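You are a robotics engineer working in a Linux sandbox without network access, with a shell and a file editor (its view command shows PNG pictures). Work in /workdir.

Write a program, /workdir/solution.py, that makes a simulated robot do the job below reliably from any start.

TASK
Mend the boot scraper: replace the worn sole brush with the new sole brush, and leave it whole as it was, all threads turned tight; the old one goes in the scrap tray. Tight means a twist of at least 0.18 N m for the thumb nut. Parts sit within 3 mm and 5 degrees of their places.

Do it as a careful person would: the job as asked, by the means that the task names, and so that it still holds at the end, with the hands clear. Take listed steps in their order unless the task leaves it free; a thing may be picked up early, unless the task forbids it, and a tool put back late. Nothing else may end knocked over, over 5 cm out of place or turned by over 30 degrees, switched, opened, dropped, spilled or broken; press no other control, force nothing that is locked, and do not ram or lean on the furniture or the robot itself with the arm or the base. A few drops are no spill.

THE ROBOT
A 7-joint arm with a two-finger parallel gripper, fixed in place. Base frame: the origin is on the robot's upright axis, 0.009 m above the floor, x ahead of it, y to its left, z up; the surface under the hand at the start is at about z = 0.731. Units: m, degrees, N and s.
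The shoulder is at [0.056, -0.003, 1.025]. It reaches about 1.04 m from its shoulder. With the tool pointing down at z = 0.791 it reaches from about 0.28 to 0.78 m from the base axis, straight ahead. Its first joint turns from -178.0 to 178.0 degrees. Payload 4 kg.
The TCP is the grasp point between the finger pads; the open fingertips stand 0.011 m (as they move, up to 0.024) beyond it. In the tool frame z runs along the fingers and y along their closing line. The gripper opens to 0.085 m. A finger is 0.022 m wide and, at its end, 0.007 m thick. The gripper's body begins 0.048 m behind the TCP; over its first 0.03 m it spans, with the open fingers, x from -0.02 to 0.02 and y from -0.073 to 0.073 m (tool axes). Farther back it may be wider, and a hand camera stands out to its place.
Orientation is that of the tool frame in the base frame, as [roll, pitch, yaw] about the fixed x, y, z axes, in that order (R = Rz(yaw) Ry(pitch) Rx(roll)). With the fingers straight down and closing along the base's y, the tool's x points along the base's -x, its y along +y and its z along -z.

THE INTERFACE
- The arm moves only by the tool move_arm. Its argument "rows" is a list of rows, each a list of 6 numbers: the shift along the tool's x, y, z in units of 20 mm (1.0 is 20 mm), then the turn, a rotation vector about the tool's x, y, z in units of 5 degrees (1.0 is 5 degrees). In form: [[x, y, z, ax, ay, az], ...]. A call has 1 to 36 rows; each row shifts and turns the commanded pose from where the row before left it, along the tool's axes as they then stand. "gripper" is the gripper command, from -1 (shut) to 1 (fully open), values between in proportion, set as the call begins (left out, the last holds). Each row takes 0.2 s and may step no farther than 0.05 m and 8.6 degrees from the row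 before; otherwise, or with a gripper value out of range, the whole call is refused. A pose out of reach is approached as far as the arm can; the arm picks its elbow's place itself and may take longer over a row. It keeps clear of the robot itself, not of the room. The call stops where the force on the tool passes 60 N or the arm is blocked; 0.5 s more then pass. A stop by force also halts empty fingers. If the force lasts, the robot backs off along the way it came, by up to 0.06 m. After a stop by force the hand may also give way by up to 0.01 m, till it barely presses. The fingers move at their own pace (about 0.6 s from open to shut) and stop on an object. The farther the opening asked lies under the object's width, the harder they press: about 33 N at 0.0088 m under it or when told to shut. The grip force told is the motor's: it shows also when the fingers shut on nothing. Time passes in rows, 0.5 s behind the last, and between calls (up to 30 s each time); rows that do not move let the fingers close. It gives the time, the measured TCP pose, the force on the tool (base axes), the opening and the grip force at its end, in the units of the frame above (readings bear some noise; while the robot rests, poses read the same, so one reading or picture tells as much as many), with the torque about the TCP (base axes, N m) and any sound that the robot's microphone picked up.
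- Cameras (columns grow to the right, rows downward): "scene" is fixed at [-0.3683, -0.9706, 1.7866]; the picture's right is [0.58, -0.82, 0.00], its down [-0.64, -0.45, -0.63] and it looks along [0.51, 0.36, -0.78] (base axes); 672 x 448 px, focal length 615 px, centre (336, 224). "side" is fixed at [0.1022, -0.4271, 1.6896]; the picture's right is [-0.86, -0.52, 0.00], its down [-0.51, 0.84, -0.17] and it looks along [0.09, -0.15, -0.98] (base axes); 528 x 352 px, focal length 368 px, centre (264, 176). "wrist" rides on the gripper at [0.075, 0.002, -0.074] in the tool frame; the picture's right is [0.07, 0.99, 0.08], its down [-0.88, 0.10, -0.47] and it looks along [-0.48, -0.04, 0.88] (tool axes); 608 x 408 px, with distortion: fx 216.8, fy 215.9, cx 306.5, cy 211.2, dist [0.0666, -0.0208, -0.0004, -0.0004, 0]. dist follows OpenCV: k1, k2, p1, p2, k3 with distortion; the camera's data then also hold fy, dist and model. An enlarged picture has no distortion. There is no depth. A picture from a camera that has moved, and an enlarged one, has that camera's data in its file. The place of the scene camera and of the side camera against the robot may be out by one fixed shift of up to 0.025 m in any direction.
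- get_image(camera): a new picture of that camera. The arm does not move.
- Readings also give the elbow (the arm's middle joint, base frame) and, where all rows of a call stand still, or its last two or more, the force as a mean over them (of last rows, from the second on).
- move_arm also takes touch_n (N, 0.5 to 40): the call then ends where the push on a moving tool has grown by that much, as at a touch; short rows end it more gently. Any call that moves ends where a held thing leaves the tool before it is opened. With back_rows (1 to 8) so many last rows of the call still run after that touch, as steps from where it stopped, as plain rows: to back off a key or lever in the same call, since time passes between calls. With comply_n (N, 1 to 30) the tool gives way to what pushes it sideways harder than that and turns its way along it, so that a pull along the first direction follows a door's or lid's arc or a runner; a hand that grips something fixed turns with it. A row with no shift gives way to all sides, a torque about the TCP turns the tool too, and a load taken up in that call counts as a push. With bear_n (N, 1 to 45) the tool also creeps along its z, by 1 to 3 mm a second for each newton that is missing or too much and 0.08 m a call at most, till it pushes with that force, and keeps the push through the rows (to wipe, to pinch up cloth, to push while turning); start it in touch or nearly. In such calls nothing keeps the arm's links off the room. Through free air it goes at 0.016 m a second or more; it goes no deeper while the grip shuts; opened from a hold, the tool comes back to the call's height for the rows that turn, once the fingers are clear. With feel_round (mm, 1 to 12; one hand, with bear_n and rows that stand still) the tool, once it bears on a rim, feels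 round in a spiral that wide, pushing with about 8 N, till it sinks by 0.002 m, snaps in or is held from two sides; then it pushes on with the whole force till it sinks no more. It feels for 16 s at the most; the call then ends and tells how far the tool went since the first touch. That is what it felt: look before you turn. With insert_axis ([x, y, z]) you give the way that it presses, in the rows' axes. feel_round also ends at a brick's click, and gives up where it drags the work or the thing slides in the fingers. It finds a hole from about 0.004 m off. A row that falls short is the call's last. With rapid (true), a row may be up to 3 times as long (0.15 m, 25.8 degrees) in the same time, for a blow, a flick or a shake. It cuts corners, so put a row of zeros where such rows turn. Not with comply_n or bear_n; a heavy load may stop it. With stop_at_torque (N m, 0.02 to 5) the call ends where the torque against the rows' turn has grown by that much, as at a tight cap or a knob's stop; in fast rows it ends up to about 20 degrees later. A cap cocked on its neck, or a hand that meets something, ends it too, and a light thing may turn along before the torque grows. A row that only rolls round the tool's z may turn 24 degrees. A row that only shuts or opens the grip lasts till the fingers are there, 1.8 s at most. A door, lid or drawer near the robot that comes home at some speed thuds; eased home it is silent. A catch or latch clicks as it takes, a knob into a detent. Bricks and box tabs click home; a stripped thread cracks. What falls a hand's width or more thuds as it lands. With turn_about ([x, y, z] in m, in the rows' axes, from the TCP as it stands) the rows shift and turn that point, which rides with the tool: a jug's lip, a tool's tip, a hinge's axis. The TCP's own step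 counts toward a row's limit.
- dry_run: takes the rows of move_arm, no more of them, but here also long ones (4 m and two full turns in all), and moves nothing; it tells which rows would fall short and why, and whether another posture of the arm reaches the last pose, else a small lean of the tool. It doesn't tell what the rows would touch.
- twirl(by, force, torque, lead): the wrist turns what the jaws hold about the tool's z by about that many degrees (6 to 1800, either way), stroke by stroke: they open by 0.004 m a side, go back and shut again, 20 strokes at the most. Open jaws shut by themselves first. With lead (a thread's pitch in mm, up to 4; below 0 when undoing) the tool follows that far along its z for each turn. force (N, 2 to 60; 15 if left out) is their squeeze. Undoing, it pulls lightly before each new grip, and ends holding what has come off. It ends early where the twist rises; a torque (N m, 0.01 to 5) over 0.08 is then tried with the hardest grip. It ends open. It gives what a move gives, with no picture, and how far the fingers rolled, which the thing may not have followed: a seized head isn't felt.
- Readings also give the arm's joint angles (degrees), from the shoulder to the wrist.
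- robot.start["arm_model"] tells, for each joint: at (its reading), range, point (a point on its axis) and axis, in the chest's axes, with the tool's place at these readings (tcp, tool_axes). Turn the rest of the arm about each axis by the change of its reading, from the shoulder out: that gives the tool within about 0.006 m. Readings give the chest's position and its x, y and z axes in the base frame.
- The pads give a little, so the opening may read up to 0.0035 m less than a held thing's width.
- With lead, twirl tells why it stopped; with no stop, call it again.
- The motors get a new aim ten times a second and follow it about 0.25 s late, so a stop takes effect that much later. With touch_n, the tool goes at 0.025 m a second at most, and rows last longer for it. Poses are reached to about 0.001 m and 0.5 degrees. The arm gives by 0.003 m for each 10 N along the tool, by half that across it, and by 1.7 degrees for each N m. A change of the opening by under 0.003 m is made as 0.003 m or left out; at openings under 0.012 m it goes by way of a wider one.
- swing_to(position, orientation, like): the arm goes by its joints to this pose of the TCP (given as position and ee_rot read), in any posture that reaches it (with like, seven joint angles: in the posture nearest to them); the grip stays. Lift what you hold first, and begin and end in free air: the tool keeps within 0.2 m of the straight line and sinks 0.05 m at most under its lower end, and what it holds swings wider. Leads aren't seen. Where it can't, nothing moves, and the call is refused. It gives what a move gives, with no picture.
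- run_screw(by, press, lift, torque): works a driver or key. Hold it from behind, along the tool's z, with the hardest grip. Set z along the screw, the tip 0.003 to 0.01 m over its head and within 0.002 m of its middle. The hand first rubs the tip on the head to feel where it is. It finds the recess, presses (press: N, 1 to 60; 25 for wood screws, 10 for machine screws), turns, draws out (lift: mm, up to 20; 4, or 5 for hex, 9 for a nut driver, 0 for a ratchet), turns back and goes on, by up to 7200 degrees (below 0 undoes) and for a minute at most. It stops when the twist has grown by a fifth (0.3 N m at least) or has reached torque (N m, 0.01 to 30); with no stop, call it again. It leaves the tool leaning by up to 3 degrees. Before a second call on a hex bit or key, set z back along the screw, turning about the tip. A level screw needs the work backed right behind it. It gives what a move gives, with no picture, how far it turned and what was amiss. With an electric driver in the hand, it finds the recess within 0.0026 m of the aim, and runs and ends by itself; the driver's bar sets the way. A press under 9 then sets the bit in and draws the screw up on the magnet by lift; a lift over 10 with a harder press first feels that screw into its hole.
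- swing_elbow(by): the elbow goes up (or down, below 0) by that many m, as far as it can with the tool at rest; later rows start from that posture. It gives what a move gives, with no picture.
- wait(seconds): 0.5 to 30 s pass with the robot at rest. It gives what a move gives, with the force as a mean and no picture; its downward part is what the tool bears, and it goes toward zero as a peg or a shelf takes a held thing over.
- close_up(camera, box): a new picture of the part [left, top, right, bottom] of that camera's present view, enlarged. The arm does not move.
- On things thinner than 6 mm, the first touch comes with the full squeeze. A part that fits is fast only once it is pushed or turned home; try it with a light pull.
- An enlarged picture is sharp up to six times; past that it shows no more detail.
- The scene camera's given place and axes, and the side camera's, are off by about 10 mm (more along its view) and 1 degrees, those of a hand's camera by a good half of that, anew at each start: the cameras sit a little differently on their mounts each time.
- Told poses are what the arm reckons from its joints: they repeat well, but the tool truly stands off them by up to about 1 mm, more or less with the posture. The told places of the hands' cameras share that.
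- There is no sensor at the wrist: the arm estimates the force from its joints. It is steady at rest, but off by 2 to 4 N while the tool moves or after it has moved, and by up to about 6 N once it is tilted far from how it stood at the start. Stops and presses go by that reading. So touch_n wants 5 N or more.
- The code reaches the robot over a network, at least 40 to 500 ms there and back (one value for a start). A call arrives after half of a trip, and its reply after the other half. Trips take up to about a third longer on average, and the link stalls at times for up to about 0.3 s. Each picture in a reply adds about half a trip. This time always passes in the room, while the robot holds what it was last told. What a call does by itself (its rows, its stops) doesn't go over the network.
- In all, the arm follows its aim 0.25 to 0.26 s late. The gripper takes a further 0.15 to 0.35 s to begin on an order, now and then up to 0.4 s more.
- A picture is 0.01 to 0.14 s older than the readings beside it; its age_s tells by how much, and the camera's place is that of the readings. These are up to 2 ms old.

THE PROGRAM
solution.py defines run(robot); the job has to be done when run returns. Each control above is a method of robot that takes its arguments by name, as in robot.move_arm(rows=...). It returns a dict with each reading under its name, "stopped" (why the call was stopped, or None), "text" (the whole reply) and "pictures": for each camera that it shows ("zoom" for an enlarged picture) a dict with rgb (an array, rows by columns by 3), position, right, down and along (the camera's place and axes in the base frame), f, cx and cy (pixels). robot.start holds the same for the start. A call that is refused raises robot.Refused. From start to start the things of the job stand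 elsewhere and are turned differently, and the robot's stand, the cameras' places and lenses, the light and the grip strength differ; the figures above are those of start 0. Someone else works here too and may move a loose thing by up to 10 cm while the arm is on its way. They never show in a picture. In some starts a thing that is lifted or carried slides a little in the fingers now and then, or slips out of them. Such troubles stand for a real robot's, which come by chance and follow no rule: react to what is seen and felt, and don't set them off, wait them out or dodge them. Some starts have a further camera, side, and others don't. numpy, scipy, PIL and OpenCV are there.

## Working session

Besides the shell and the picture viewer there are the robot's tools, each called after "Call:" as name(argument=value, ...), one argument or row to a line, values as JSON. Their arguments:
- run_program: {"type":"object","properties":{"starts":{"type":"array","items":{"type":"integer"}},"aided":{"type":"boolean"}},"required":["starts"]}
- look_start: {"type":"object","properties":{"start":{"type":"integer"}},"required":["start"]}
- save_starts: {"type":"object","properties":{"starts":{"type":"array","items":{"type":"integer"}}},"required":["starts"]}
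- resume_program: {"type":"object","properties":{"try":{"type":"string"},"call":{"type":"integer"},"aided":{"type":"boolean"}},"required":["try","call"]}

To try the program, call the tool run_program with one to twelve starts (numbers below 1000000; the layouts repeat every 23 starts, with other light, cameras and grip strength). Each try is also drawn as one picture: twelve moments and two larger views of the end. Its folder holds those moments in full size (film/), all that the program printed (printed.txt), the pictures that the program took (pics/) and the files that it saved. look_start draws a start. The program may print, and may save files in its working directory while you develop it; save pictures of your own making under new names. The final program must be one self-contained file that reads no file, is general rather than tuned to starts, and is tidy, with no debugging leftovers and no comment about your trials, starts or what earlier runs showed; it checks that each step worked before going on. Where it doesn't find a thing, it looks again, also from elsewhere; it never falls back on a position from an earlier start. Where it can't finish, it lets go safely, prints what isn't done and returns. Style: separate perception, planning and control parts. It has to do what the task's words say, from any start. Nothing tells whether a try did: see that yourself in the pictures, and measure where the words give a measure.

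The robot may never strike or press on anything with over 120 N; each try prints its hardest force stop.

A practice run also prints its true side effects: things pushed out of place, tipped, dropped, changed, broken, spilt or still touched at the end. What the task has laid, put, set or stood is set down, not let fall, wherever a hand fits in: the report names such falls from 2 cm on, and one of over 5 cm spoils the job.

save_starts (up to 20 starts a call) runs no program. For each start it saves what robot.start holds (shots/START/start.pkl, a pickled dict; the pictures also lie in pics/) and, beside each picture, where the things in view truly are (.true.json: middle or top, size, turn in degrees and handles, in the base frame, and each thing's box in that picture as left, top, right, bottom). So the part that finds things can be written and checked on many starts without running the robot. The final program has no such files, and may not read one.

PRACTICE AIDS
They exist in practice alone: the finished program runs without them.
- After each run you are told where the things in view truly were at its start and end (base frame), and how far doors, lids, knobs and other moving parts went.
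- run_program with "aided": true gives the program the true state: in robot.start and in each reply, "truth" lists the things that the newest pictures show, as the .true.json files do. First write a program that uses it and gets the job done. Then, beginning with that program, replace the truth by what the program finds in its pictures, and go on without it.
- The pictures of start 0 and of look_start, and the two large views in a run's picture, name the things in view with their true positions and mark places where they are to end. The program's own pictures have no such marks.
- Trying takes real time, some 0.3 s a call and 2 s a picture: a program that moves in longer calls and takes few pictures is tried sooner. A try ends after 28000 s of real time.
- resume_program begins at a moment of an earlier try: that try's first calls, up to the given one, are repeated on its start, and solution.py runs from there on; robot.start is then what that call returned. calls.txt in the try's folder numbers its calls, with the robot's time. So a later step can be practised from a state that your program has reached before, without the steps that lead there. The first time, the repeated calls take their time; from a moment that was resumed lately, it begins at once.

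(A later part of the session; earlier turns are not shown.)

Call:
run_program(
  starts=[4,11,12,2,19,20,21,22],
  aided=true,
)

```text
start 4: the program ran to its end; ended at 1321 s after 349 calls; force stops 0; side effects: none; picture: runs/027_start4/film.png
truly, at the start (base frame, m): boot scraper middle [0.293, -0.591, 0.787], turned -127.0 degrees; new sole brush middle [0.23, -0.776, 0.761], turned 47.0 degrees; thumb nut middle [0.216, -0.533, 0.774], turned 18.0 degrees; thumb nut middle [0.37, -0.648, 0.776], turned 142.0 degrees; worn sole brush middle [0.293, -0.591, 0.768], turned -127.0 degrees; scrap tray top [0.44, -0.478, 0.744], turned -134.0 degrees
truly, at the end (base frame, m): boot scraper middle [0.293, -0.59, 0.787], turned -127.0 degrees; new sole brush middle [0.293, -0.591, 0.768], turned 53.0 degrees; thumb nut middle [0.217, -0.532, 0.774], turned -135.0 degrees; thumb nut middle [0.37, -0.648, 0.774], turned 144.0 degrees; worn sole brush middle [0.438, -0.478, 0.764], turned -134.0 degrees; scrap tray top [0.44, -0.478, 0.744], turned -134.0 degrees; scrap tray middle [0.44, -0.478, 0.753], turned -134.0 degrees; long stud middle [0.549, -0.265, 0.763], turned -123.0 degrees; drip cup middle [0.034, -0.853, 0.749], turned -146.0 degrees; leaflet middle [0.508, -0.888, 0.869], turned -151.0 degrees
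Could not lay the worn brush in the scrap tray: the thing slipped out of the fingers.
TEST DROP refit_nut/start_nut/send 9 16
Could not screw the far thumb nut tight: the thing slipped out of the fingers.
Could not screw the far thumb nut tight: the thumb nut does not stand where it should.
solution.py:1721: UserWarning: Gimbal lock detected. Setting third angle to zero since it is not possible to uniquely determine all angles.
  dbg('nut way', way.start, way.goal, way.start * way.grip, way.goal * way.grip, way.cost)
TEST DROP refit_nut/start_nut/rise/send 3 8
Could not screw the near thumb nut tight: the thing slipped out of the fingers.
The boot scraper is mended.
wall 1171 s, 346 calls

start 11: the program ran to its end; ended at 1505 s after 417 calls; force stops 0; side effects: none; picture: runs/027_start11/film.png
truly, at the start (base frame, m): boot scraper middle [0.152, -0.566, 0.794], turned -135.0 degrees; new sole brush middle [0.033, -0.75, 0.768], turned -155.0 degrees; thumb nut middle [0.085, -0.5, 0.782], turned 129.0 degrees; thumb nut middle [0.22, -0.633, 0.781], turned -135.0 degrees; worn sole brush middle [0.152, -0.566, 0.775], turned -135.0 degrees; scrap tray top [0.287, -0.447, 0.751], turned -128.0 degrees; scrap tray middle [0.287, -0.447, 0.761], turned -128.0 degrees; long stud middle [0.424, -0.131, 0.77], turned -158.0 degrees; cricket shoe middle [0.596, -0.215, 0.845], turned -135.0 degrees; short stud middle [0.465, -0.114, 0.768], turned -158.0 degrees
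truly, at the end (base frame, m): boot scraper middle [0.152, -0.566, 0.794], turned -135.0 degrees; new sole brush middle [0.152, -0.567, 0.775], turned -135.0 degrees; thumb nut middle [0.085, -0.499, 0.781], turned -157.0 degrees; thumb nut middle [0.22, -0.633, 0.781], turned 83.0 degrees; worn sole brush middle [0.288, -0.448, 0.772], turned -128.0 degrees; scrap tray top [0.287, -0.447, 0.751], turned -128.0 degrees; scrap tray middle [0.287, -0.447, 0.761], turned -128.0 degrees; leaflet middle [0.323, -0.828, 0.876], turned -128.0 degrees
TEST DROP refit_nut/start_nut/send 10 15
Could not screw the far thumb nut tight: the thing slipped out of the fingers.
Could not screw the far thumb nut tight: the thumb nut does not stand where it should.
solution.py:1721: UserWarning: Gimbal lock detected. Setting third angle to zero since it is not possible to uniquely determine all angles.
  dbg('nut way', way.start, way.goal, way.start * way.grip, way.goal * way.grip, way.cost)
TEST DROP refit_nut/start_nut/send 5 6
Could not screw the near thumb nut tight: the thing slipped out of the fingers.
Could not screw the near thumb nut tight: the thumb nut does not stand where it should.
The boot scraper is mended.
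wall 1309 s, 414 calls

start 12: the program ran to its end; ended at 2994 s after 627 calls; force stops 0; side effects: none; picture: runs/027_start12/film.png
truly, at the start (base frame, m): boot scraper middle [0.197, -0.65, 0.781], turned -139.0 degrees; new sole brush middle [-0.015, -0.709, 0.753], turned -128.0 degrees; thumb nut middle [0.131, -0.575, 0.767], turned -139.0 degrees; thumb nut middle [0.263, -0.725, 0.769], turned -67.0 degrees; worn sole brush middle [0.197, -0.65, 0.761], turned -139.0 degrees; scrap tray top [0.329, -0.508, 0.736], turned -136.0 degrees; scrap tray middle [0.329, -0.508, 0.745], turned -136.0 degrees; long stud middle [0.506, -0.329, 0.755], turned -121.0 degrees; short stud middle [0.529, -0.29, 0.752], turned -121.0 degrees
truly, at the end (base frame, m): boot scraper middle [0.198, -0.645, 0.781], turned -139.0 degrees; new sole brush middle [0.198, -0.646, 0.761], turned -139.0 degrees; thumb nut middle [0.133, -0.569, 0.767], turned -14.0 degrees; thumb nut middle [0.264, -0.721, 0.767], turned -119.0 degrees; worn sole brush middle [0.331, -0.509, 0.757], turned -136.0 degrees; scrap tray top [0.329, -0.508, 0.736], turned -136.0 degrees; scrap tray middle [0.329, -0.508, 0.745], turned -136.0 degrees; leaflet middle [0.362, -0.917, 0.855], turned -149.0 degrees; nozzle middle [-0.067, -0.892, 0.766], turned -168.0 degrees; long stud middle [0.506, -0.329, 0.755], turned -121.0 degrees
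TEST DROP refit_nut/start_nut/rise/send 8 8
Could not screw the far thumb nut tight: the thing slipped out of the fingers.
Could not screw the far thumb nut tight: the thumb nut does not stand where it should.
solution.py:1721: UserWarning: Gimbal lock detected. Setting third angle to zero since it is not possible to uniquely determine all angles.
  dbg('nut way', way.start, way.goal, way.start * way.grip, way.goal * way.grip, way.cost)
Could not screw the far thumb nut tight: the thing slipped out of the fingers.
Could not screw the far thumb nut tight: the thumb nut is not down tight.
TEST DROP refit_nut/start_nut/send 5 36
Could not screw the near thumb nut tight: the thing slipped out of the fingers.
Could not screw the near thumb nut tight: the thumb nut does not stand where it should.
Could not screw the near thumb nut tight: the thing slipped out of the fingers.
Could not screw the near thumb nut tight: something is in the fingers' way.
Could not screw the near thumb nut tight: the thread did not take the thumb nut.
Could not screw the near thumb nut tight: the thumb nut is not down tight.
The boot scraper is mended.
wall 2693 s, 624 calls

start 2: the program ran to its end; ended at 1207 s after 373 calls; force stops 0; side effects: scraper nut on the floor; picture: runs/027_start2/film.png
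truly, at the start (base frame, m): boot scraper middle [0.23, -0.567, 0.79], turned -148.0 degrees; new sole brush middle [0.064, -0.688, 0.763], turned -145.0 degrees; thumb nut middle [0.178, -0.483, 0.777], turned 4.0 degrees; thumb nut middle [0.282, -0.651, 0.778], turned -7.0 degrees; worn sole brush middle [0.23, -0.567, 0.77], turned -148.0 degrees; scrap tray top [0.398, -0.459, 0.745], turned -148.0 degrees
truly, at the end (base frame, m): boot scraper middle [0.23, -0.567, 0.79], turned -148.0 degrees; new sole brush middle [0.229, -0.567, 0.77], turned -148.0 degrees; thumb nut middle [0.144, -0.202, 0.016], turned -60.0 degrees; thumb nut middle [0.282, -0.651, 0.776], turned -87.0 degrees; worn sole brush middle [0.398, -0.46, 0.767], turned -148.0 degrees; scrap tray top [0.398, -0.459, 0.745], turned -148.0 degrees
TEST DROP refit_nut/start_nut/rise/send 8 8
Could not screw the far thumb nut tight: the thing slipped out of the fingers.
Could not screw the far thumb nut tight: the thread did not take the thumb nut.
TEST DROP refit_nut/start_nut/send 4 36
Could not screw the near thumb nut tight: the thing slipped out of the fingers.
Could not screw the near thumb nut tight: the thumb nut does not stand where it should.
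Could not screw the near thumb nut tight: the thumb nut was not found.
Could not screw the near thumb nut tight: the thumb nut was not found.
Could not screw the near thumb nut tight: the thumb nut was not found.
Could not screw the near thumb nut tight: the thumb nut was not found.
Could not screw the near thumb nut tight: the thumb nut was not found.
Could not screw the near thumb nut tight: the thumb nut was not found.
Not done: screw the near thumb nut tight; leave the scraper where it stood.
wall 1125 s, 370 calls

start 19: the program ran to its end; ended at 1026 s after 291 calls; force stops 0; side effects: none; picture: runs/027_start19/film.png
truly, at the start (base frame, m): boot scraper middle [0.275, -0.59, 0.792], turned -125.0 degrees; new sole brush middle [0.198, -0.761, 0.765], turned -136.0 degrees; thumb nut middle [0.196, -0.535, 0.779], turned -125.0 degrees; thumb nut middle [0.354, -0.644, 0.779], turned 17.0 degrees; worn sole brush middle [0.275, -0.59, 0.773], turned -125.0 degrees; scrap tray top [0.418, -0.43, 0.748], turned -113.0 degrees; scrap tray middle [0.418, -0.43, 0.758], turned -113.0 degrees
truly, at the end (base frame, m): boot scraper middle [0.275, -0.59, 0.792], turned -124.0 degrees; new sole brush middle [0.275, -0.59, 0.773], turned -124.0 degrees; thumb nut middle [0.237, -0.477, 0.762], turned 85.0 degrees; thumb nut middle [0.431, -0.753, 0.758], turned -124.0 degrees; worn sole brush middle [0.417, -0.429, 0.769], turned -113.0 degrees; scrap tray top [0.418, -0.43, 0.748], turned -113.0 degrees; nozzle middle [0.11, -0.889, 0.783], turned -116.0 degrees; drip cup middle [0.03, -0.87, 0.754], turned -128.0 degrees
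TEST DROP refit_nut/start_nut/send 6 8
Could not screw the far thumb nut tight: the thing slipped out of the fingers.
Could not screw the far thumb nut tight: the thumb nut does not stand where it should.
Could not screw the far thumb nut tight: the thumb nut was not found.
Could not screw the far thumb nut tight: the thumb nut was not found.
Could not screw the far thumb nut tight: the thumb nut was not found.
Could not screw the far thumb nut tight: the thumb nut was not found.
Could not screw the far thumb nut tight: the thumb nut was not found.
Could not screw the far thumb nut tight: the thumb nut was not found.
Not done: screw the far thumb nut tight; screw the near thumb nut tight; leave the scraper where it stood.
wall 928 s, 290 calls

start 20: the program ran to its end; ended at 722 s after 287 calls; force stops 0; side effects: none; picture: runs/027_start20/film.png
truly, at the start (base frame, m): boot scraper middle [0.447, 0.447, 0.787], turned -91.0 degrees; new sole brush middle [0.633, 0.21, 0.76], turned 85.0 degrees; thumb nut middle [0.351, 0.448, 0.774], turned 134.0 degrees; thumb nut middle [0.543, 0.446, 0.774], turned -91.0 degrees; worn sole brush middle [0.447, 0.447, 0.768], turned -91.0 degrees; scrap tray top [0.46, 0.64, 0.743], turned -89.0 degrees
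truly, at the end (base frame, m): boot scraper middle [0.447, 0.447, 0.787], turned -91.0 degrees; new sole brush middle [0.448, 0.448, 0.768], turned 90.0 degrees; thumb nut middle [0.353, 0.52, 0.757], turned -14.0 degrees; thumb nut middle [0.571, 0.906, 0.753], turned 65.0 degrees; worn sole brush middle [0.46, 0.639, 0.764], turned -89.0 degrees; scrap tray top [0.46, 0.64, 0.743], turned -89.0 degrees; nozzle middle [0.615, 0.132, 0.777], turned -33.0 degrees; air tube middle [0.608, 0.065, 0.815], turned -67.0 degrees; drip cup middle [0.442, -0.018, 0.749], turned -42.0 degrees; leaflet middle [0.8, 0.514, 0.866], turned -87.0 degrees
TEST DROP refit_nut/start_nut/send 4 25
Could not screw the far thumb nut tight: the thing slipped out of the fingers.
Could not screw the far thumb nut tight: the thumb nut does not stand where it should.
Could not screw the far thumb nut tight: the thumb nut was not found.
Could not screw the far thumb nut tight: the thumb nut was not found.
Could not screw the far thumb nut tight: the thumb nut was not found.
Could not screw the far thumb nut tight: the thumb nut was not found.
Could not screw the far thumb nut tight: the thumb nut was not found.
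Could not screw the far thumb nut tight: the thumb nut was not found.
Not done: screw the far thumb nut tight; screw the near thumb nut tight; leave the scraper where it stood.
wall 650 s, 286 calls

start 21: the program ran to its end; ended at 1121 s after 386 calls; force stops 0; side effects: none; picture: runs/027_start21/film.png
truly, at the start (base frame, m): boot scraper middle [0.366, 0.523, 0.788], turned 7.0 degrees; new sole brush middle [0.549, 0.53, 0.76], turned 10.0 degrees; thumb nut middle [0.379, 0.422, 0.775], turned -17.0 degrees; thumb nut middle [0.353, 0.623, 0.774], turned 7.0 degrees; worn sole brush middle [0.366, 0.523, 0.768], turned 7.0 degrees; scrap tray top [0.142, 0.516, 0.742], turned 12.0 degrees; scrap tray middle [0.142, 0.516, 0.752], turned 12.0 degrees; long stud middle [-0.068, 0.387, 0.761], turned -10.0 degrees; short stud middle [-0.112, 0.395, 0.758], turned -10.0 degrees
truly, at the end (base frame, m): boot scraper middle [0.366, 0.523, 0.788], turned 7.0 degrees; new sole brush middle [0.366, 0.523, 0.768], turned 8.0 degrees; thumb nut middle [0.324, 0.419, 0.76], turned 97.0 degrees; thumb nut middle [0.353, 0.623, 0.774], turned 42.0 degrees; worn sole brush middle [0.143, 0.517, 0.764], turned 13.0 degrees; scrap tray top [0.142, 0.516, 0.742], turned 12.0 degrees; scrap tray middle [0.142, 0.516, 0.752], turned 12.0 degrees; long stud middle [-0.068, 0.387, 0.761], turned -10.0 degrees; short stud middle [-0.112, 0.395, 0.758], turned -10.0 degrees; short stud middle [-0.157, 0.403, 0.758], turned -10.0 degrees; stud holder middle [-0.157, 0.403, 0.746], turned -10.0 degrees
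TEST DROP refit_nut/start_nut/send 3 15
Could not screw the far thumb nut tight: the thing slipped out of the fingers.
Could not screw the far thumb nut tight: the thumb nut does not stand where it should.
Could not screw the far thumb nut tight: the fingers shut to 0 mm, not 29 mm.
TEST DROP refit_nut/start_nut/send 3 8
Could not screw the near thumb nut tight: the thing slipped out of the fingers.
Could not screw the near thumb nut tight: the thumb nut does not stand where it should.
solution.py:1721: UserWarning: Gimbal lock detected. Setting third angle to zero since it is not possible to uniquely determine all angles.
  dbg('nut way', way.start, way.goal, way.start * way.grip, way.goal * way.grip, way.cost)
Could not screw the near thumb nut tight: something is in the fingers' way.
Could not screw the near thumb nut tight: something is in the fingers' way.
Could not screw the near thumb nut tight: something is in the fingers' way.
Could not screw the near thumb nut tight: something is in the fingers' way.
Could not screw the near thumb nut tight: something is in the fingers' way.
Could not screw the near thumb nut tight: something is in the fingers' way.
Not done: screw the near thumb nut tight; leave the scraper where it stood.
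wall 966 s, 383 calls

start 22: the program ran to its end; ended at 852 s after 287 calls; force stops 0; side effects: none; picture: runs/027_start22/film.png
truly, at the start (base frame, m): boot scraper middle [0.519, -0.342, 0.781], turned -94.0 degrees; new sole brush middle [0.486, -0.549, 0.753], turned 95.0 degrees; thumb nut middle [0.418, -0.334, 0.768], turned -151.0 degrees; thumb nut middle [0.62, -0.349, 0.769], turned -9.0 degrees; worn sole brush middle [0.519, -0.342, 0.761], turned -94.0 degrees; scrap tray top [0.526, -0.134, 0.735], turned -104.0 degrees
truly, at the end (base frame, m): boot scraper middle [0.519, -0.342, 0.781], turned -94.0 degrees; new sole brush middle [0.519, -0.341, 0.761], turned 86.0 degrees; thumb nut middle [0.415, -0.409, 0.749], turned -120.0 degrees; thumb nut middle [0.816, -0.456, 0.746], turned 7.0 degrees; worn sole brush middle [0.525, -0.134, 0.757], turned -104.0 degrees; scrap tray top [0.526, -0.134, 0.735], turned -104.0 degrees; drip cup middle [0.466, -0.671, 0.74], turned -97.0 degrees; nozzle middle [0.572, -0.621, 0.767], turned -129.0 degrees; scrap tray middle [0.526, -0.134, 0.745], turned -104.0 degrees
TEST DROP refit_nut/start_nut/send 4 15
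Could not screw the far thumb nut tight: the thing slipped out of the fingers.
Could not screw the far thumb nut tight: the thumb nut does not stand where it should.
solution.py:1721: UserWarning: Gimbal lock detected. Setting third angle to zero since it is not possible to uniquely determine all angles.
  dbg('nut way', way.start, way.goal, way.start * way.grip, way.goal * way.grip, way.cost)
Could not screw the far thumb nut tight: the fingers shut to 0 mm, not 29 mm.
Could not screw the far thumb nut tight: the thing slipped out of the fingers.
Could not screw the far thumb nut tight: the thumb nut was not found.
Could not screw the far thumb nut tight: the thumb nut was not found.
Could not screw the far thumb nut tight: the thumb nut was not found.
Could not screw the far thumb nut tight: the thumb nut was not found.
Not done: screw the far thumb nut tight; screw the near thumb nut tight; leave the scraper where it stood.
wall 743 s, 286 calls
```

```bash
cd /workdir && grep -n "Could not\|## stray nut\|## nut way\|## pulled\|## stud tip\|## on stud\|twirl\|swing_to" runs/027_start12/trace.txt | awk -F: '$1>190' | sed -e 's/ M\[[^]]*\]//' -e 's/stopped in row \([0-9]*\): the force.*/TOUCH\1/' -e "s/swing_to.*}/swing/" | cut -c1-330 | head -70
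```

```text
249:Could not screw the far thumb nut tight: the thing slipped out of the fingers.
264:Could not screw the far thumb nut tight: the thumb nut does not stand where it should.
281:## stray nut [0.013, 0.1322, 0.9053, 0.1842, 0.1728, 0.0531, 0.0, 0.0, 0.0] P[0.2802, -0.6776, 0.7483] r[180.0, 0.0, 0.0]
282:## nut way P[0.2802, -0.6776, 0.7458] r[180.0, 0.0, -151.98] P[-0.041, -0.6886, 0.7453] r[98.33, 90.0, 0.0] P[0.2904, -0.6722, 0.7681] r[180.0, 35.0, 28.02] P[-0.0377, -0.6666, 0.7569] r[-180.0, -55.0, -98.33] 0.2326
305:## stray nut [0.4169, 1.1541, 0.2109, 0.0059, 0.0124, 0.0059, -0.0434, -0.0427, -0.0606] P[-0.0451, -0.6872, 0.7453] r[90.0, 0.0, -10.3]
306:## nut way P[-0.0451, -0.6872, 0.7453] r[98.68, 90.0, 0.0] P[-0.0145, -0.7089, 0.7453] r[-124.01, 90.0, 0.0] P[-0.0451, -0.6872, 0.7655] r[-180.0, 0.0, -98.68] P[-0.0145, -0.7089, 0.7655] r[180.0, 0.0, 124.01] 0.2153
314:Could not screw the far thumb nut tight: the thing slipped out of the fingers.
334:## stray nut [0.2197, 0.3004, 1.0665, 0.0156, 0.0258, 0.0158, 0.0, 0.0, 0.0] P[0.0001, -0.6179, 0.7395] r[180.0, 0.0, 0.0]
335:## nut way P[0.0001, -0.6179, 0.7379] r[180.0, 0.0, 4.48] P[-0.041, -0.6886, 0.7453] r[98.33, 90.0, 0.0] P[-0.0115, -0.6188, 0.7602] r[-180.0, 35.0, -175.52] P[-0.0377, -0.6666, 0.7569] r[-180.0, -55.0, -98.33] 0.2268
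359:## stray nut [0.4103, 1.1362, 0.2362, 0.0106, 0.0201, 0.0106, -0.0465, -0.0516, -0.0662] P[-0.0387, -0.689, 0.7454] r[90.0, 0.0, -8.99]
360:## nut way P[-0.0387, -0.689, 0.7453] r[98.14, 90.0, 0.0] P[-0.0145, -0.7089, 0.7453] r[-124.01, 90.0, 0.0] P[-0.0387, -0.689, 0.7655] r[-180.0, 0.0, -98.14] P[-0.0145, -0.7089, 0.7655] r[180.0, 0.0, 124.01] 0.2153
384:## stray nut [0.7346, 1.1831, 0.2063, 0.0134, 0.0176, 0.0127, -0.0582, -0.0685, -0.0646] P[-0.0144, -0.7081, 0.7453] r[90.0, -0.0, -146.65]
385:## nut way P[-0.0144, -0.7081, 0.7453] r[-55.98, -90.0, 0.0] P[0.2906, -0.6388, 0.7517] r[0.0, 0.0, 19.87] P[-0.0236, -0.6943, 0.7569] r[180.0, -55.0, -55.98] P[0.3016, -0.6349, 0.7683] r[180.0, 35.0, 19.87] -0.1487
408:## stray nut [1.1194, 0.7759, -0.049, 0.0, 0.0, 0.0, 0.1645, 0.1474, 0.0337] P[0.2915, -0.6387, 0.7525] r[0.0, 0.0, 0.0]
431:## stud tip [0.2369, -0.6893, 0.7659] [0.2369, -0.6896, 0.7659] in hand [0.0002, 0.0001, 0.009] [0.0002, 0.0006, 0.009]
434:## on stud [0.0, -0.0007, -0.0008]
438:## pulled 0.0 from -0.0019
440:308 w990 refit_nut/twirl twirl {'by': 1800, 'lead': 1.2, 'force': 20, 'torque': 0.3} t1123.6 [0.2368, -0.6903, 0.7904] [179.3, 0.2, 123.9] F[-0.06, 1.22, 1.07] w0.0424 g0.0 j[-71, 73, 27, 27, -27, 83, -153]  EXTRA ['fingers rolled: 730.0', 'strokes: 5']
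441:309 w1036 refit_nut/twirl twirl {'by': 1800, 'lead': 1.2, 'force': 20, 'torque': 0.3} t1183.7 [0.2366, -0.6891, 0.7885] [179.0, 0.1, 124.3] F[-0.31, 0.54, 1.25] w0.0424 g0.2 j[-71, 73, 27, 27, -27, 83, -153]  EXTRA ['fingers rolled: 720.0', 'strokes: 5']
442:310 w1087 refit_nut/twirl twirl {'by': 1800, 'lead': 1.2, 'force': 20, 'torque': 0.3} t1243.9 [0.2368, -0.6891, 0.7857] [179.1, 0.0, 124.5] F[-0.55, 0.29, 0.42] w0.0432 g0.0 j[-71, 74, 27, 27, -27, 83, -152]  EXTRA ['fingers rolled: 720.0', 'strokes: 5']
450:Could not screw the far thumb nut tight: the thumb nut is not down tight.
470:328 w1174 refit_nut/remove_nut/twirl twirl {'by': -720, 'lead': -1.0, 'force': 20, 'torque': 1.0} t1343.0 [0.2368, -0.6901, 0.7875] [-179.7, -0.1, -48.2] F[-0.92, 0.58, 0.32] w0.042 g0.0 j[-76, 73, 1, 26, -2, 81, 28]  EXTRA ['fingers rolled: -720.0', 'strokes: 6']
471:329 w1243 refit_nut/remove_nut/twirl twirl {'by': -720, 'lead': -1.0, 'force': 20, 'torque': 1.0} t1417.2 [0.2365, -0.6895, 0.7894] [-179.7, -0.1, -47.6] F[-0.6, 1.3, 1.13] w0.0416 g0.1 j[-75, 73, 6, 27, -6, 81, 30]  EXTRA ['fingers rolled: -720.0', 'strokes: 6']
472:330 w1315 refit_nut/remove_nut/twirl twirl {'by': -720, 'lead': -1.0, 'force': 20, 'torque': 1.0} t1489.5 [0.2367, -0.6898, 0.7911] [-179.1, -0.3, -47.1] F[-0.37, 1.78, 1.23] w0.0416 g0.2 j[-75, 73, 5, 26, -6, 82, 30]  EXTRA ['fingers rolled: -720.0', 'strokes: 6']
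473:331 w1360 refit_nut/remove_nut/twirl twirl {'by': -720, 'lead': -1.0, 'force': 20, 'torque': 1.0} t1532.0 [0.2368, -0.6893, 0.7978] [179.2, -0.6, 83.1] F[-0.2, -0.4, 0.2] w0.0276 g29.3 j[-78, 73, -10, 25, 9, 82, 157] it has come off its thread and is still held EXTRA ['fingers rolled: -490.0', 'strokes: 4']
513:## stud tip [0.2373, -0.6889, 0.7659] [0.2374, -0.6893, 0.7659] in hand [-0.0004, 0.0001, 0.009] [0.0002, 0.0006, 0.009]
516:## on stud [-0.0003, -0.0003, -0.0006]
520:## pulled 0.0 from -0.0013
522:363 w1474 refit_nut/twirl twirl {'by': 1800, 'lead': 1.2, 'force': 20, 'torque': 0.3} t1659.3 [0.2367, -0.69, 0.7909] [179.4, 0.2, 124.5] F[1.02, 2.64, 0.9] w0.042 g0.0 j[-71, 73, 27, 27, -27, 83, -153]  EXTRA ['fingers rolled: 730.0', 'strokes: 5']
523:364 w1529 refit_nut/twirl twirl {'by': 1800, 'lead': 1.2, 'force': 20, 'torque': 0.3} t1718.9 [0.2369, -0.6888, 0.7885] [-180.0, 0.2, 124.3] F[-0.2, 0.73, 1.15] w0.042 g0.0 j[-70, 73, 28, 29, -27, 81, -153]  EXTRA ['fingers rolled: 720.0', 'strokes: 5']
524:365 w1608 refit_nut/twirl twirl {'by': 1800, 'lead': 1.2, 'force': 20, 'torque': 0.3} t1797.5 [0.2366, -0.6899, 0.787] [-179.6, -0.5, -101.9] F[-0.06, 1.17, 1.37] w0.042 g0.1 j[-74, 72, 11, 29, -11, 79, -23] the twist at the wrist rose to the torque asked for EXTRA ['fingers rolled: 810.0', 'strokes: 7']
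525:366 w1620 refit_nut/twirl twirl {'by': 90, 'lead': 1.2, 'force': 20, 'torque': 0.3} t1809.1 [0.2367, -0.6899, 0.7868] [-179.7, -0.5, -103.9] F[0.88, 1.75, 1.07] w0.042 g0.1 j[-73, 72, 11, 29, -11, 79, -25] the twist at the wrist rose to the torque asked for EXTRA ['fingers rolled: 0.0', 'strokes: 2']
553:Could not screw the near thumb nut tight: the thing slipped out of the fingers.
569:Could not screw the near thumb nut tight: the thumb nut does not stand where it should.
586:## stray nut [0.0974, 1.0026, 0.0613, 0.2849, 0.2456, 0.0559, 0.0042, 0.0079, 0.0033] P[0.0695, -0.5744, 0.7542] r[90.0, -0.0, -50.96]
587:## nut way P[0.0695, -0.5744, 0.7531] r[139.03, 90.0, 0.0] P[-0.0938, -0.6481, 0.7453] r[-146.66, 90.0, 0.0] P[0.0748, -0.5699, 0.7722] r[180.0, -20.0, -139.03] P[-0.0881, -0.6519, 0.7643] r[180.0, -20.0, 146.66] 0.2435
594:Could not screw the near thumb nut tight: the thing slipped out of the fingers.
612:## stray nut [0.5618, 0.8593, -0.3253, 0.0, 0.0, 0.0, 0.0872, 0.0558, 0.0146] P[0.076, -0.5659, 0.7517] r[90.0, -0.0, -54.75]
613:## nut way P[0.076, -0.5659, 0.7531] r[148.36, 90.0, 0.0] P[0.0499, -0.5903, 0.7517] r[0.0, 0.0, -90.96] P[0.065, -0.5728, 0.7687] r[-180.0, 40.0, -148.36] P[0.0501, -0.5748, 0.7647] r[-180.0, -50.0, -90.96] 1.0376
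617:Could not screw the near thumb nut tight: something is in the fingers' way.
634:## stray nut [0.5613, 0.8511, -0.3349, 0.0, 0.0, 0.0, 0.0762, 0.0491, 0.0091] P[0.0766, -0.5663, 0.7527] r[90.0, 0.0, -52.34]
635:## nut way P[0.0766, -0.5663, 0.7531] r[41.7, -90.0, 0.0] P[-0.041, -0.6886, 0.7453] r[-98.33, -90.0, 0.0] P[0.0766, -0.5663, 0.7734] r[180.0, 0.0, 41.7] P[-0.041, -0.6886, 0.7655] r[-180.0, 0.0, -98.33] 0.237
659:## stray nut [1.2346, 0.9053, 0.2031, 0.0125, 0.0221, 0.0128, -0.0575, -0.0648, -0.0834] P[-0.0405, -0.7009, 0.7422] r[0.0, 0.0, 0.0]
660:## nut way P[-0.0405, -0.7009, 0.7438] r[0.0, 0.0, 121.85] P[0.1597, -0.4922, 0.7517] r[0.0, 0.0, 141.48] P[-0.0405, -0.7009, 0.7641] r[180.0, 0.0, 121.85] P[0.1597, -0.4922, 0.7719] r[180.0, 0.0, 141.48] -0.1995
684:## stray nut [1.1679, 0.7892, 0.0816, 0.277, 0.2319, 0.0531, 0.0043, 0.0069, 0.0035] P[0.1598, -0.4911, 0.7527] r[0.0, 0.0, 0.0]
709:## stud tip [0.1034, -0.5398, 0.7659] [0.104, -0.5394, 0.7659] in hand [0.0006, 0.0002, 0.009] [0.0011, 0.0004, 0.009]
712:## on stud [0.0007, 0.0, 0.0001]
716:## pulled 0.0101 from -0.0006
729:Could not screw the near thumb nut tight: the thread did not take the thumb nut.
762:## stud tip [0.1041, -0.5393, 0.7659] [0.1042, -0.539, 0.7659] in hand [-0.0013, 0.0005, 0.009] [-0.0009, 0.0005, 0.009]
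765:## on stud [0.0003, 0.0, -0.0016]
769:## pulled 0.0 from -0.0027
771:541 w1986 refit_nut/twirl twirl {'by': 1800, 'lead': 1.2, 'force': 20, 'torque': 0.3} t2242.0 [0.1045, -0.538, 0.7885] [179.4, 0.4, 75.3] F[0.44, 1.73, -0.2] w0.0416 g0.1 j[-55, 59, 58, 88, -54, 64, -160]  EXTRA ['fingers rolled: 770.0', 'strokes: 5']
772:542 w2041 refit_nut/twirl twirl {'by': 1800, 'lead': 1.2, 'force': 20, 'torque': 0.3} t2301.9 [0.1045, -0.5383, 0.7863] [179.6, 0.6, 75.0] F[0.55, 0.44, 0.55] w0.0416 g0.1 j[-55, 59, 59, 88, -55, 64, -159]  EXTRA ['fingers rolled: 720.0', 'strokes: 5']
773:543 w2104 refit_nut/twirl twirl {'by': 1800, 'lead': 1.2, 'force': 20, 'torque': 0.3} t2361.5 [0.1049, -0.5379, 0.7846] [-179.7, 0.7, 75.1] F[0.15, 0.89, 0.42] w0.042 g0.1 j[-54, 60, 59, 88, -55, 64, -160]  EXTRA ['fingers rolled: 720.0', 'strokes: 5']
783:Could not screw the near thumb nut tight: the thumb nut is not down tight.
790:552 w2114 refit_nut/remove_nut/take_nut/draw_scraper_in/check_plate/unwind/unwind swing t2383.0 [0.1504, -0.5328, 1.1518] [-179.9, -19.9, -79.9] F[0.9, 1.6, 0.4] w0.046 g0.1 j[-72, 17, 13, 71, -5, 73, 4] 
804:563 w2209 refit_nut/remove_nut/twirl twirl {'by': -720, 'lead': -1.0, 'force': 20, 'torque': 1.0} t2469.6 [0.1046, -0.5389, 0.7881] [-179.8, 0.2, -48.9] F[-0.45, 0.68, 0.65] w0.042 g0.0 j[-84, 47, 3, 85, -3, 48, 39]  EXTRA ['fingers rolled: -720.0', 'strokes: 6']
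805:564 w2276 refit_nut/remove_nut/twirl twirl {'by': -720, 'lead': -1.0, 'force': 20, 'torque': 1.0} t2542.0 [0.1046, -0.5384, 0.7911] [-179.4, 0.5, -48.6] F[0.72, 1.01, 1.56] w0.042 g0.0 j[-84, 47, 2, 84, -2, 49, 39]  EXTRA ['fingers rolled: -720.0', 'strokes: 6']
806:565 w2342 refit_nut/remove_nut/twirl twirl {'by': -720, 'lead': -1.0, 'force': 20, 'torque': 1.0} t2616.8 [0.104, -0.538, 0.7943] [-179.6, 0.7, -48.0] F[1.07, -0.03, 1.44] w0.042 g0.0 j[-84, 47, 2, 84, -2, 50, 39]  EXTRA ['fingers rolled: -720.0', 'strokes: 6']
807:566 w2382 refit_nut/remove_nut/twirl twirl {'by': -720, 'lead': -1.0, 'force': 20, 'torque': 1.0} t2658.6 [0.1046, -0.5381, 0.8006] [-179.6, -0.8, 112.0] F[0.6, 0.9, -0.4] w0.0276 g28.7 j[-107, 54, -41, 83, 39, 58, 168] it has come off its thread and is still held EXTRA ['fingers rolled: -520.0', 'strokes: 4']
844:## stud tip [0.1046, -0.5381, 0.7659] [0.105, -0.5379, 0.7659] in hand [-0.0004, 0.0004, 0.009] [-0.0001, 0.0006, 0.009]
847:## on stud [-0.0002, -0.0004, -0.0005]
851:## pulled 0.0 from -0.0016
853:600 w2505 refit_nut/twirl twirl {'by': 1800, 'lead': 1.2, 'force': 20, 'torque': 0.3} t2798.8 [0.1045, -0.5379, 0.7907] [179.6, -0.5, 74.8] F[1.58, -0.45, 0.97] w0.042 g0.1 j[-56, 59, 58, 86, -54, 66, -160]  EXTRA ['fingers rolled: 770.0', 'strokes: 5']
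854:601 w2569 refit_nut/twirl twirl {'by': 1800, 'lead': 1.2, 'force': 20, 'torque': 0.3} t2871.2 [0.1046, -0.5377, 0.789] [-179.8, 0.1, 74.4] F[0.88, 0.08, 0.79] w0.042 g0.0 j[-54, 60, 59, 87, -54, 65, -161]  EXTRA ['fingers rolled: 900.0', 'strokes: 6']
855:602 w2634 refit_nut/twirl twirl {'by': 1800, 'lead': 1.2, 'force': 20, 'torque': 0.3} t2936.7 [0.1047, -0.5378, 0.7874] [179.8, 0.0, -111.6] F[-0.17, 0.09, 1.33] w0.042 g0.1 j[-74, 48, 20, 86, -19, 49, -11] the twist at the wrist rose to the torque asked for EXTRA ['fingers rolled: 604.0', 'strokes: 6']
856:603 w2660 refit_nut/twirl twirl {'by': 90, 'lead': 1.2, 'force': 20, 'torque': 0.3} t2959.6 [0.1028, -0.5377, 0.7878] [-179.8, 0.1, 177.3] F[0.16, 0.47, 1.64] w0.042 g0.1 j[-64, 52, 38, 87, -36, 54, -69] the twist at the wrist rose to the torque asked for EXTRA ['fingers rolled: 61.0', 'strokes: 4']
```

```bash
cd /workdir && for s in 19 21 22; do echo == $s; grep -n "Could not\|## stray nut\|## nut way\|TRUE thumb\|fetch_nut/reach_round/creep\|fetch_nut/grip/settle\|swing_to\|left the tool" runs/027_start$s/trace.txt | awk -F: '$1>215' | sed -e 's/ M\[[^]]*\]//' -e 's/stopped in row \([0-9]*\): the force.*/TOUCH\1/' -e "s/swing_to.*}/swing/" -e 's/refit_nut.take_nut.//' -e 's/, /,/g' | cut -c1-260 | head -$((s==19?7:24)); done
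```

```text
== 19
225:Could not screw the far thumb nut tight: the thing slipped out of the fingers.
233:   TRUE thumb nut [0.431,-0.753,0.758] y-124.0 t90 [0.742,0.775]
240:Could not screw the far thumb nut tight: the thumb nut does not stand where it should.
257:## stray nut [-0.0867,-0.0785,-0.1444,-0.0823,-0.0765,-0.14,-0.0798,-0.0813,-0.1066] P[0.4159,-0.4901,0.743] r[90.0,0.0,157.87]
266:## stray nut [0.0041,0.0028,0.005,0.1056,0.388,0.1176,-0.1594,-0.16,-0.2207] P[0.4359,-0.7496,0.7579] r[90.0,0.0,89.86]
267:Could not screw the far thumb nut tight: the thumb nut was not found.
283:## stray nut [-0.0968,-0.0929,-0.1512,-0.0916,-0.0834,-0.1398,-0.0872,-0.0904,-0.1121] P[0.4656,-0.5111,0.7429] r[90.0,0.0,-22.76]
== 21
223:Could not screw the far thumb nut tight: the thing slipped out of the fingers.
231:   TRUE thumb nut [0.405,0.706,0.748] y20.0 t0 [0.738,0.758]
237:Could not screw the far thumb nut tight: the thumb nut does not stand where it should.
254:## stray nut [0.4452,0.4405,0.414,-0.0608,-0.0505,-0.1662,-0.0278,-0.0419,-0.1478] P[0.4025,0.7038,0.745] r[0.0,0.0,0.0]
263:## stray nut [0.9143,0.8239,0.4642,-0.0017,0.0028,-0.0035,-0.0178,-0.0198,-0.1624] P[0.4039,0.7057,0.7494] r[0.0,0.0,0.0]
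264:## nut way P[0.4039,0.7057,0.7508] r[0.0,0.0,64.04] P[0.279,0.6112,0.7587] r[0.0,0.0,-49.7] P[0.4008,0.6995,0.7698] r[180.0,-20.0,64.04] P[0.2745,0.6164,0.7777] r[180.0,-20.0,-49.7] -0.1853
267:180 w504 fetch_nut/reach_round/creep/send move_arm {'rows': 14,'touch_n': 8} t561.7 [0.4016,0.6995,0.7696] [179.8,-20.0,64.0] F[0.3,-1.7,2.2] w0.0464 g0.1 j[69,67,16,48,-19,46,9] 
269:182 w505 fetch_nut/grip/settle move_arm {'rows': 1} t564.3 [0.4017,0.6991,0.7697] [-179.9,-20.2,63.9] F[0.24,-1.77,1.36] w0.0 g27.1 j[69,67,15,49,-19,46,9] 
270:Could not screw the far thumb nut tight: the fingers shut to 0 mm,not 29 mm.
278:   TRUE thumb nut [0.472,0.711,0.748] y19.0 t0 [0.738,0.758]
289:## stray nut [1.2172,0.9691,0.2105,-0.1639,-0.0893,-0.1916,-0.1555,-0.1638,-0.1881] P[0.4697,0.7107,0.7498] r[0.0,0.0,0.0]
290:## nut way P[0.4697,0.7107,0.7508] r[0.0,0.0,60.05] P[0.2788,0.611,0.7587] r[0.0,0.0,-49.68] P[0.4662,0.7047,0.7698] r[-180.0,-20.0,60.05] P[0.2743,0.6163,0.7777] r[180.0,-20.0,-49.68] -0.1853
293:199 w529 fetch_nut/reach_round/creep/send move_arm {'rows': 14,'touch_n': 8} t595.0 [0.4667,0.7051,0.7694] [179.9,-20.2,59.9] F[0.5,-1.6,2.2] w0.0464 g0.0 j[64,74,19,32,-21,56,7] 
295:201 w531 fetch_nut/grip/settle move_arm {'rows': 1} t597.5 [0.4666,0.7052,0.7698] [179.9,-20.2,59.9] F[0.54,-1.65,2.14] w0.0279 g33.9 j[64,74,19,32,-21,56,7] 
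306:   TRUE thumb nut [0.279,0.611,0.756] y-92.0 t0 [0.746,0.766]
311:   TRUE thumb nut [0.305,0.415,0.756] y24.0 t0 [0.746,0.766]
316:## stray nut [1.1754,0.8285,-0.0137,-0.0814,-0.0687,-0.1857,-0.03,-0.049,-0.1453] P[0.2778,0.6109,0.7593] r[0.0,0.0,0.0]
328:   TRUE thumb nut [0.279,0.611,0.756] y-92.0 t1 [0.746,0.766]
335:   TRUE thumb nut [0.362,0.63,0.807] y-3.0 t0 [0.797,0.817]
354:   TRUE thumb nut [0.353,0.623,0.774] y42.0 t0 [0.764,0.784]
374:   TRUE thumb nut [0.305,0.414,0.756] y24.0 t0 [0.746,0.766]
379:Could not screw the near thumb nut tight: the thing slipped out of the fingers.
387:   TRUE thumb nut [0.324,0.419,0.76] y97.0 t90 [0.741,0.78]
393:Could not screw the near thumb nut tight: the thumb nut does not stand where it should.
== 22
225:Could not screw the far thumb nut tight: the thing slipped out of the fingers.
233:   TRUE thumb nut [0.693,-0.403,0.741] y-91.0 t180 [0.731,0.751]
240:Could not screw the far thumb nut tight: the thumb nut does not stand where it should.
257:## stray nut [0.3727,0.4797,1.1445,0.2439,0.1277,0.0984,0.0,0.0,0.0] P[0.6923,-0.4,0.7393] r[180.0,0.0,0.0]
258:## nut way P[0.6923,-0.4,0.7377] r[180.0,0.0,-72.32] P[0.4201,-0.553,0.7452] r[56.93,90.0,0.0] P[0.6888,-0.3889,0.7598] r[-180.0,35.0,107.68] P[0.4081,-0.5345,0.7567] r[180.0,-55.0,-56.93] 0.2243
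261:173 w601 fetch_nut/reach_round/creep/send move_arm {'rows': 14,'touch_n': 8} t663.5 [0.6884,-0.3893,0.7587] [-180.0,35.1,107.4] F[-1.7,-0.6,0.9] w0.0464 g0.0 j[-11,64,21,68,19,30,110] 
263:175 w602 fetch_nut/grip/settle move_arm {'rows': 1} t666.0 [0.6884,-0.3893,0.7587] [-180.0,35.1,107.5] F[-1.67,-0.63,0.97] w0.0 g22.8 j[-11,64,21,68,19,30,110] 
264:Could not screw the far thumb nut tight: the fingers shut to 0 mm,not 29 mm.
281:## stray nut [0.3775,0.4682,1.1972,-0.2199,-0.2018,-0.2526,-0.2047,-0.2264,-0.1721] P[0.7165,-0.4708,0.7389] r[180.0,0.0,0.0]
282:## nut way P[0.7165,-0.4708,0.7377] r[180.0,0.0,-75.65] P[0.4201,-0.553,0.7452] r[56.93,90.0,0.0] P[0.7136,-0.4596,0.7598] r[180.0,35.0,104.35] P[0.4081,-0.5345,0.7567] r[180.0,-55.0,-56.93] 0.2241
285:192 w631 fetch_nut/reach_round/creep/send move_arm {'rows': 14,'touch_n': 8} t706.3 [0.7136,-0.4596,0.7596] [179.8,35.1,104.2] F[-1.0,-0.8,0.8] w0.046 g0.0 j[-14,73,34,49,-5,40,126] 
287:194 w633 fetch_nut/grip/settle move_arm {'rows': 1} t708.8 [0.7136,-0.4596,0.7598] [179.8,35.2,104.2] F[-1.15,-0.86,0.75] w0.0281 g27.6 j[-14,73,34,49,-5,40,126] 
289:196 w636 fetch_nut/fly/travel/send move_arm {'rows': 29} t712.6 [0.6182,-0.4665,0.8811] [179.9,11.4,62.6] F[-1.0,-2.2,-0.6] w0.0 g23.0 j[-34,74,28,8,-16,97,101] stopped in row 8: the held thing left the tool; the commanded pose is  EXTRA ['heard: thud']
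290:Could not screw the far thumb nut tight: the thing slipped out of the fingers.
297:   TRUE thumb nut [0.816,-0.456,0.746] y7.0 t90 [0.73,0.762]
308:## stray nut [0.0574,0.1386,-0.1059,-0.2145,-0.3287,-0.2392,-0.1193,-0.0824,-0.1168] P[0.8147,-0.4575,0.7444] r[90.0,0.0,-1.03]
318:219 w662 fetch_nut/find_nut/look_round/unwind/unwind swing t751.4 [0.4347,-0.2659,1.148] [179.9,-19.9,-36.6] F[-1.2,-0.6,0.1] w0.0853 g0.0 j[-47,6,-14,85,3,69,-3] 
319:## stray nut [-0.004,0.0023,-0.0104,0.1922,0.1633,0.2161,-0.1552,-0.1415,-0.12] P[0.5676,-0.5971,0.7543] r[180.0,0.0,0.0]
320:Could not screw the far thumb nut tight: the thumb nut was not found.
336:## stray nut [0.0566,0.139,-0.1124,-0.2022,-0.2861,-0.2804,-0.1351,-0.1403,-0.131] P[0.8155,-0.4565,0.7458] r[90.0,0.0,3.72]
345:## stray nut [0.0052,0.0028,0.0023,0.1583,0.1326,0.1766,0.1481,0.1067,-0.0091] P[0.5668,-0.5969,0.7556] r[180.0,0.0,0.0]
346:Could not screw the far thumb nut tight: the thumb nut was not found.
362:## stray nut [0.0587,0.14,-0.1182,-0.1918,-0.2227,-0.2219,-0.1269,-0.0855,-0.1217] P[0.8144,-0.4572,0.7461] r[90.0,0.0,-2.38]
371:## stray nut [-0.0085,-0.0015,-0.0109,0.1941,0.1802,0.2277,0.0786,0.0475,-0.0266] P[0.5676,-0.5972,0.7541] r[180.0,0.0,0.0]
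```

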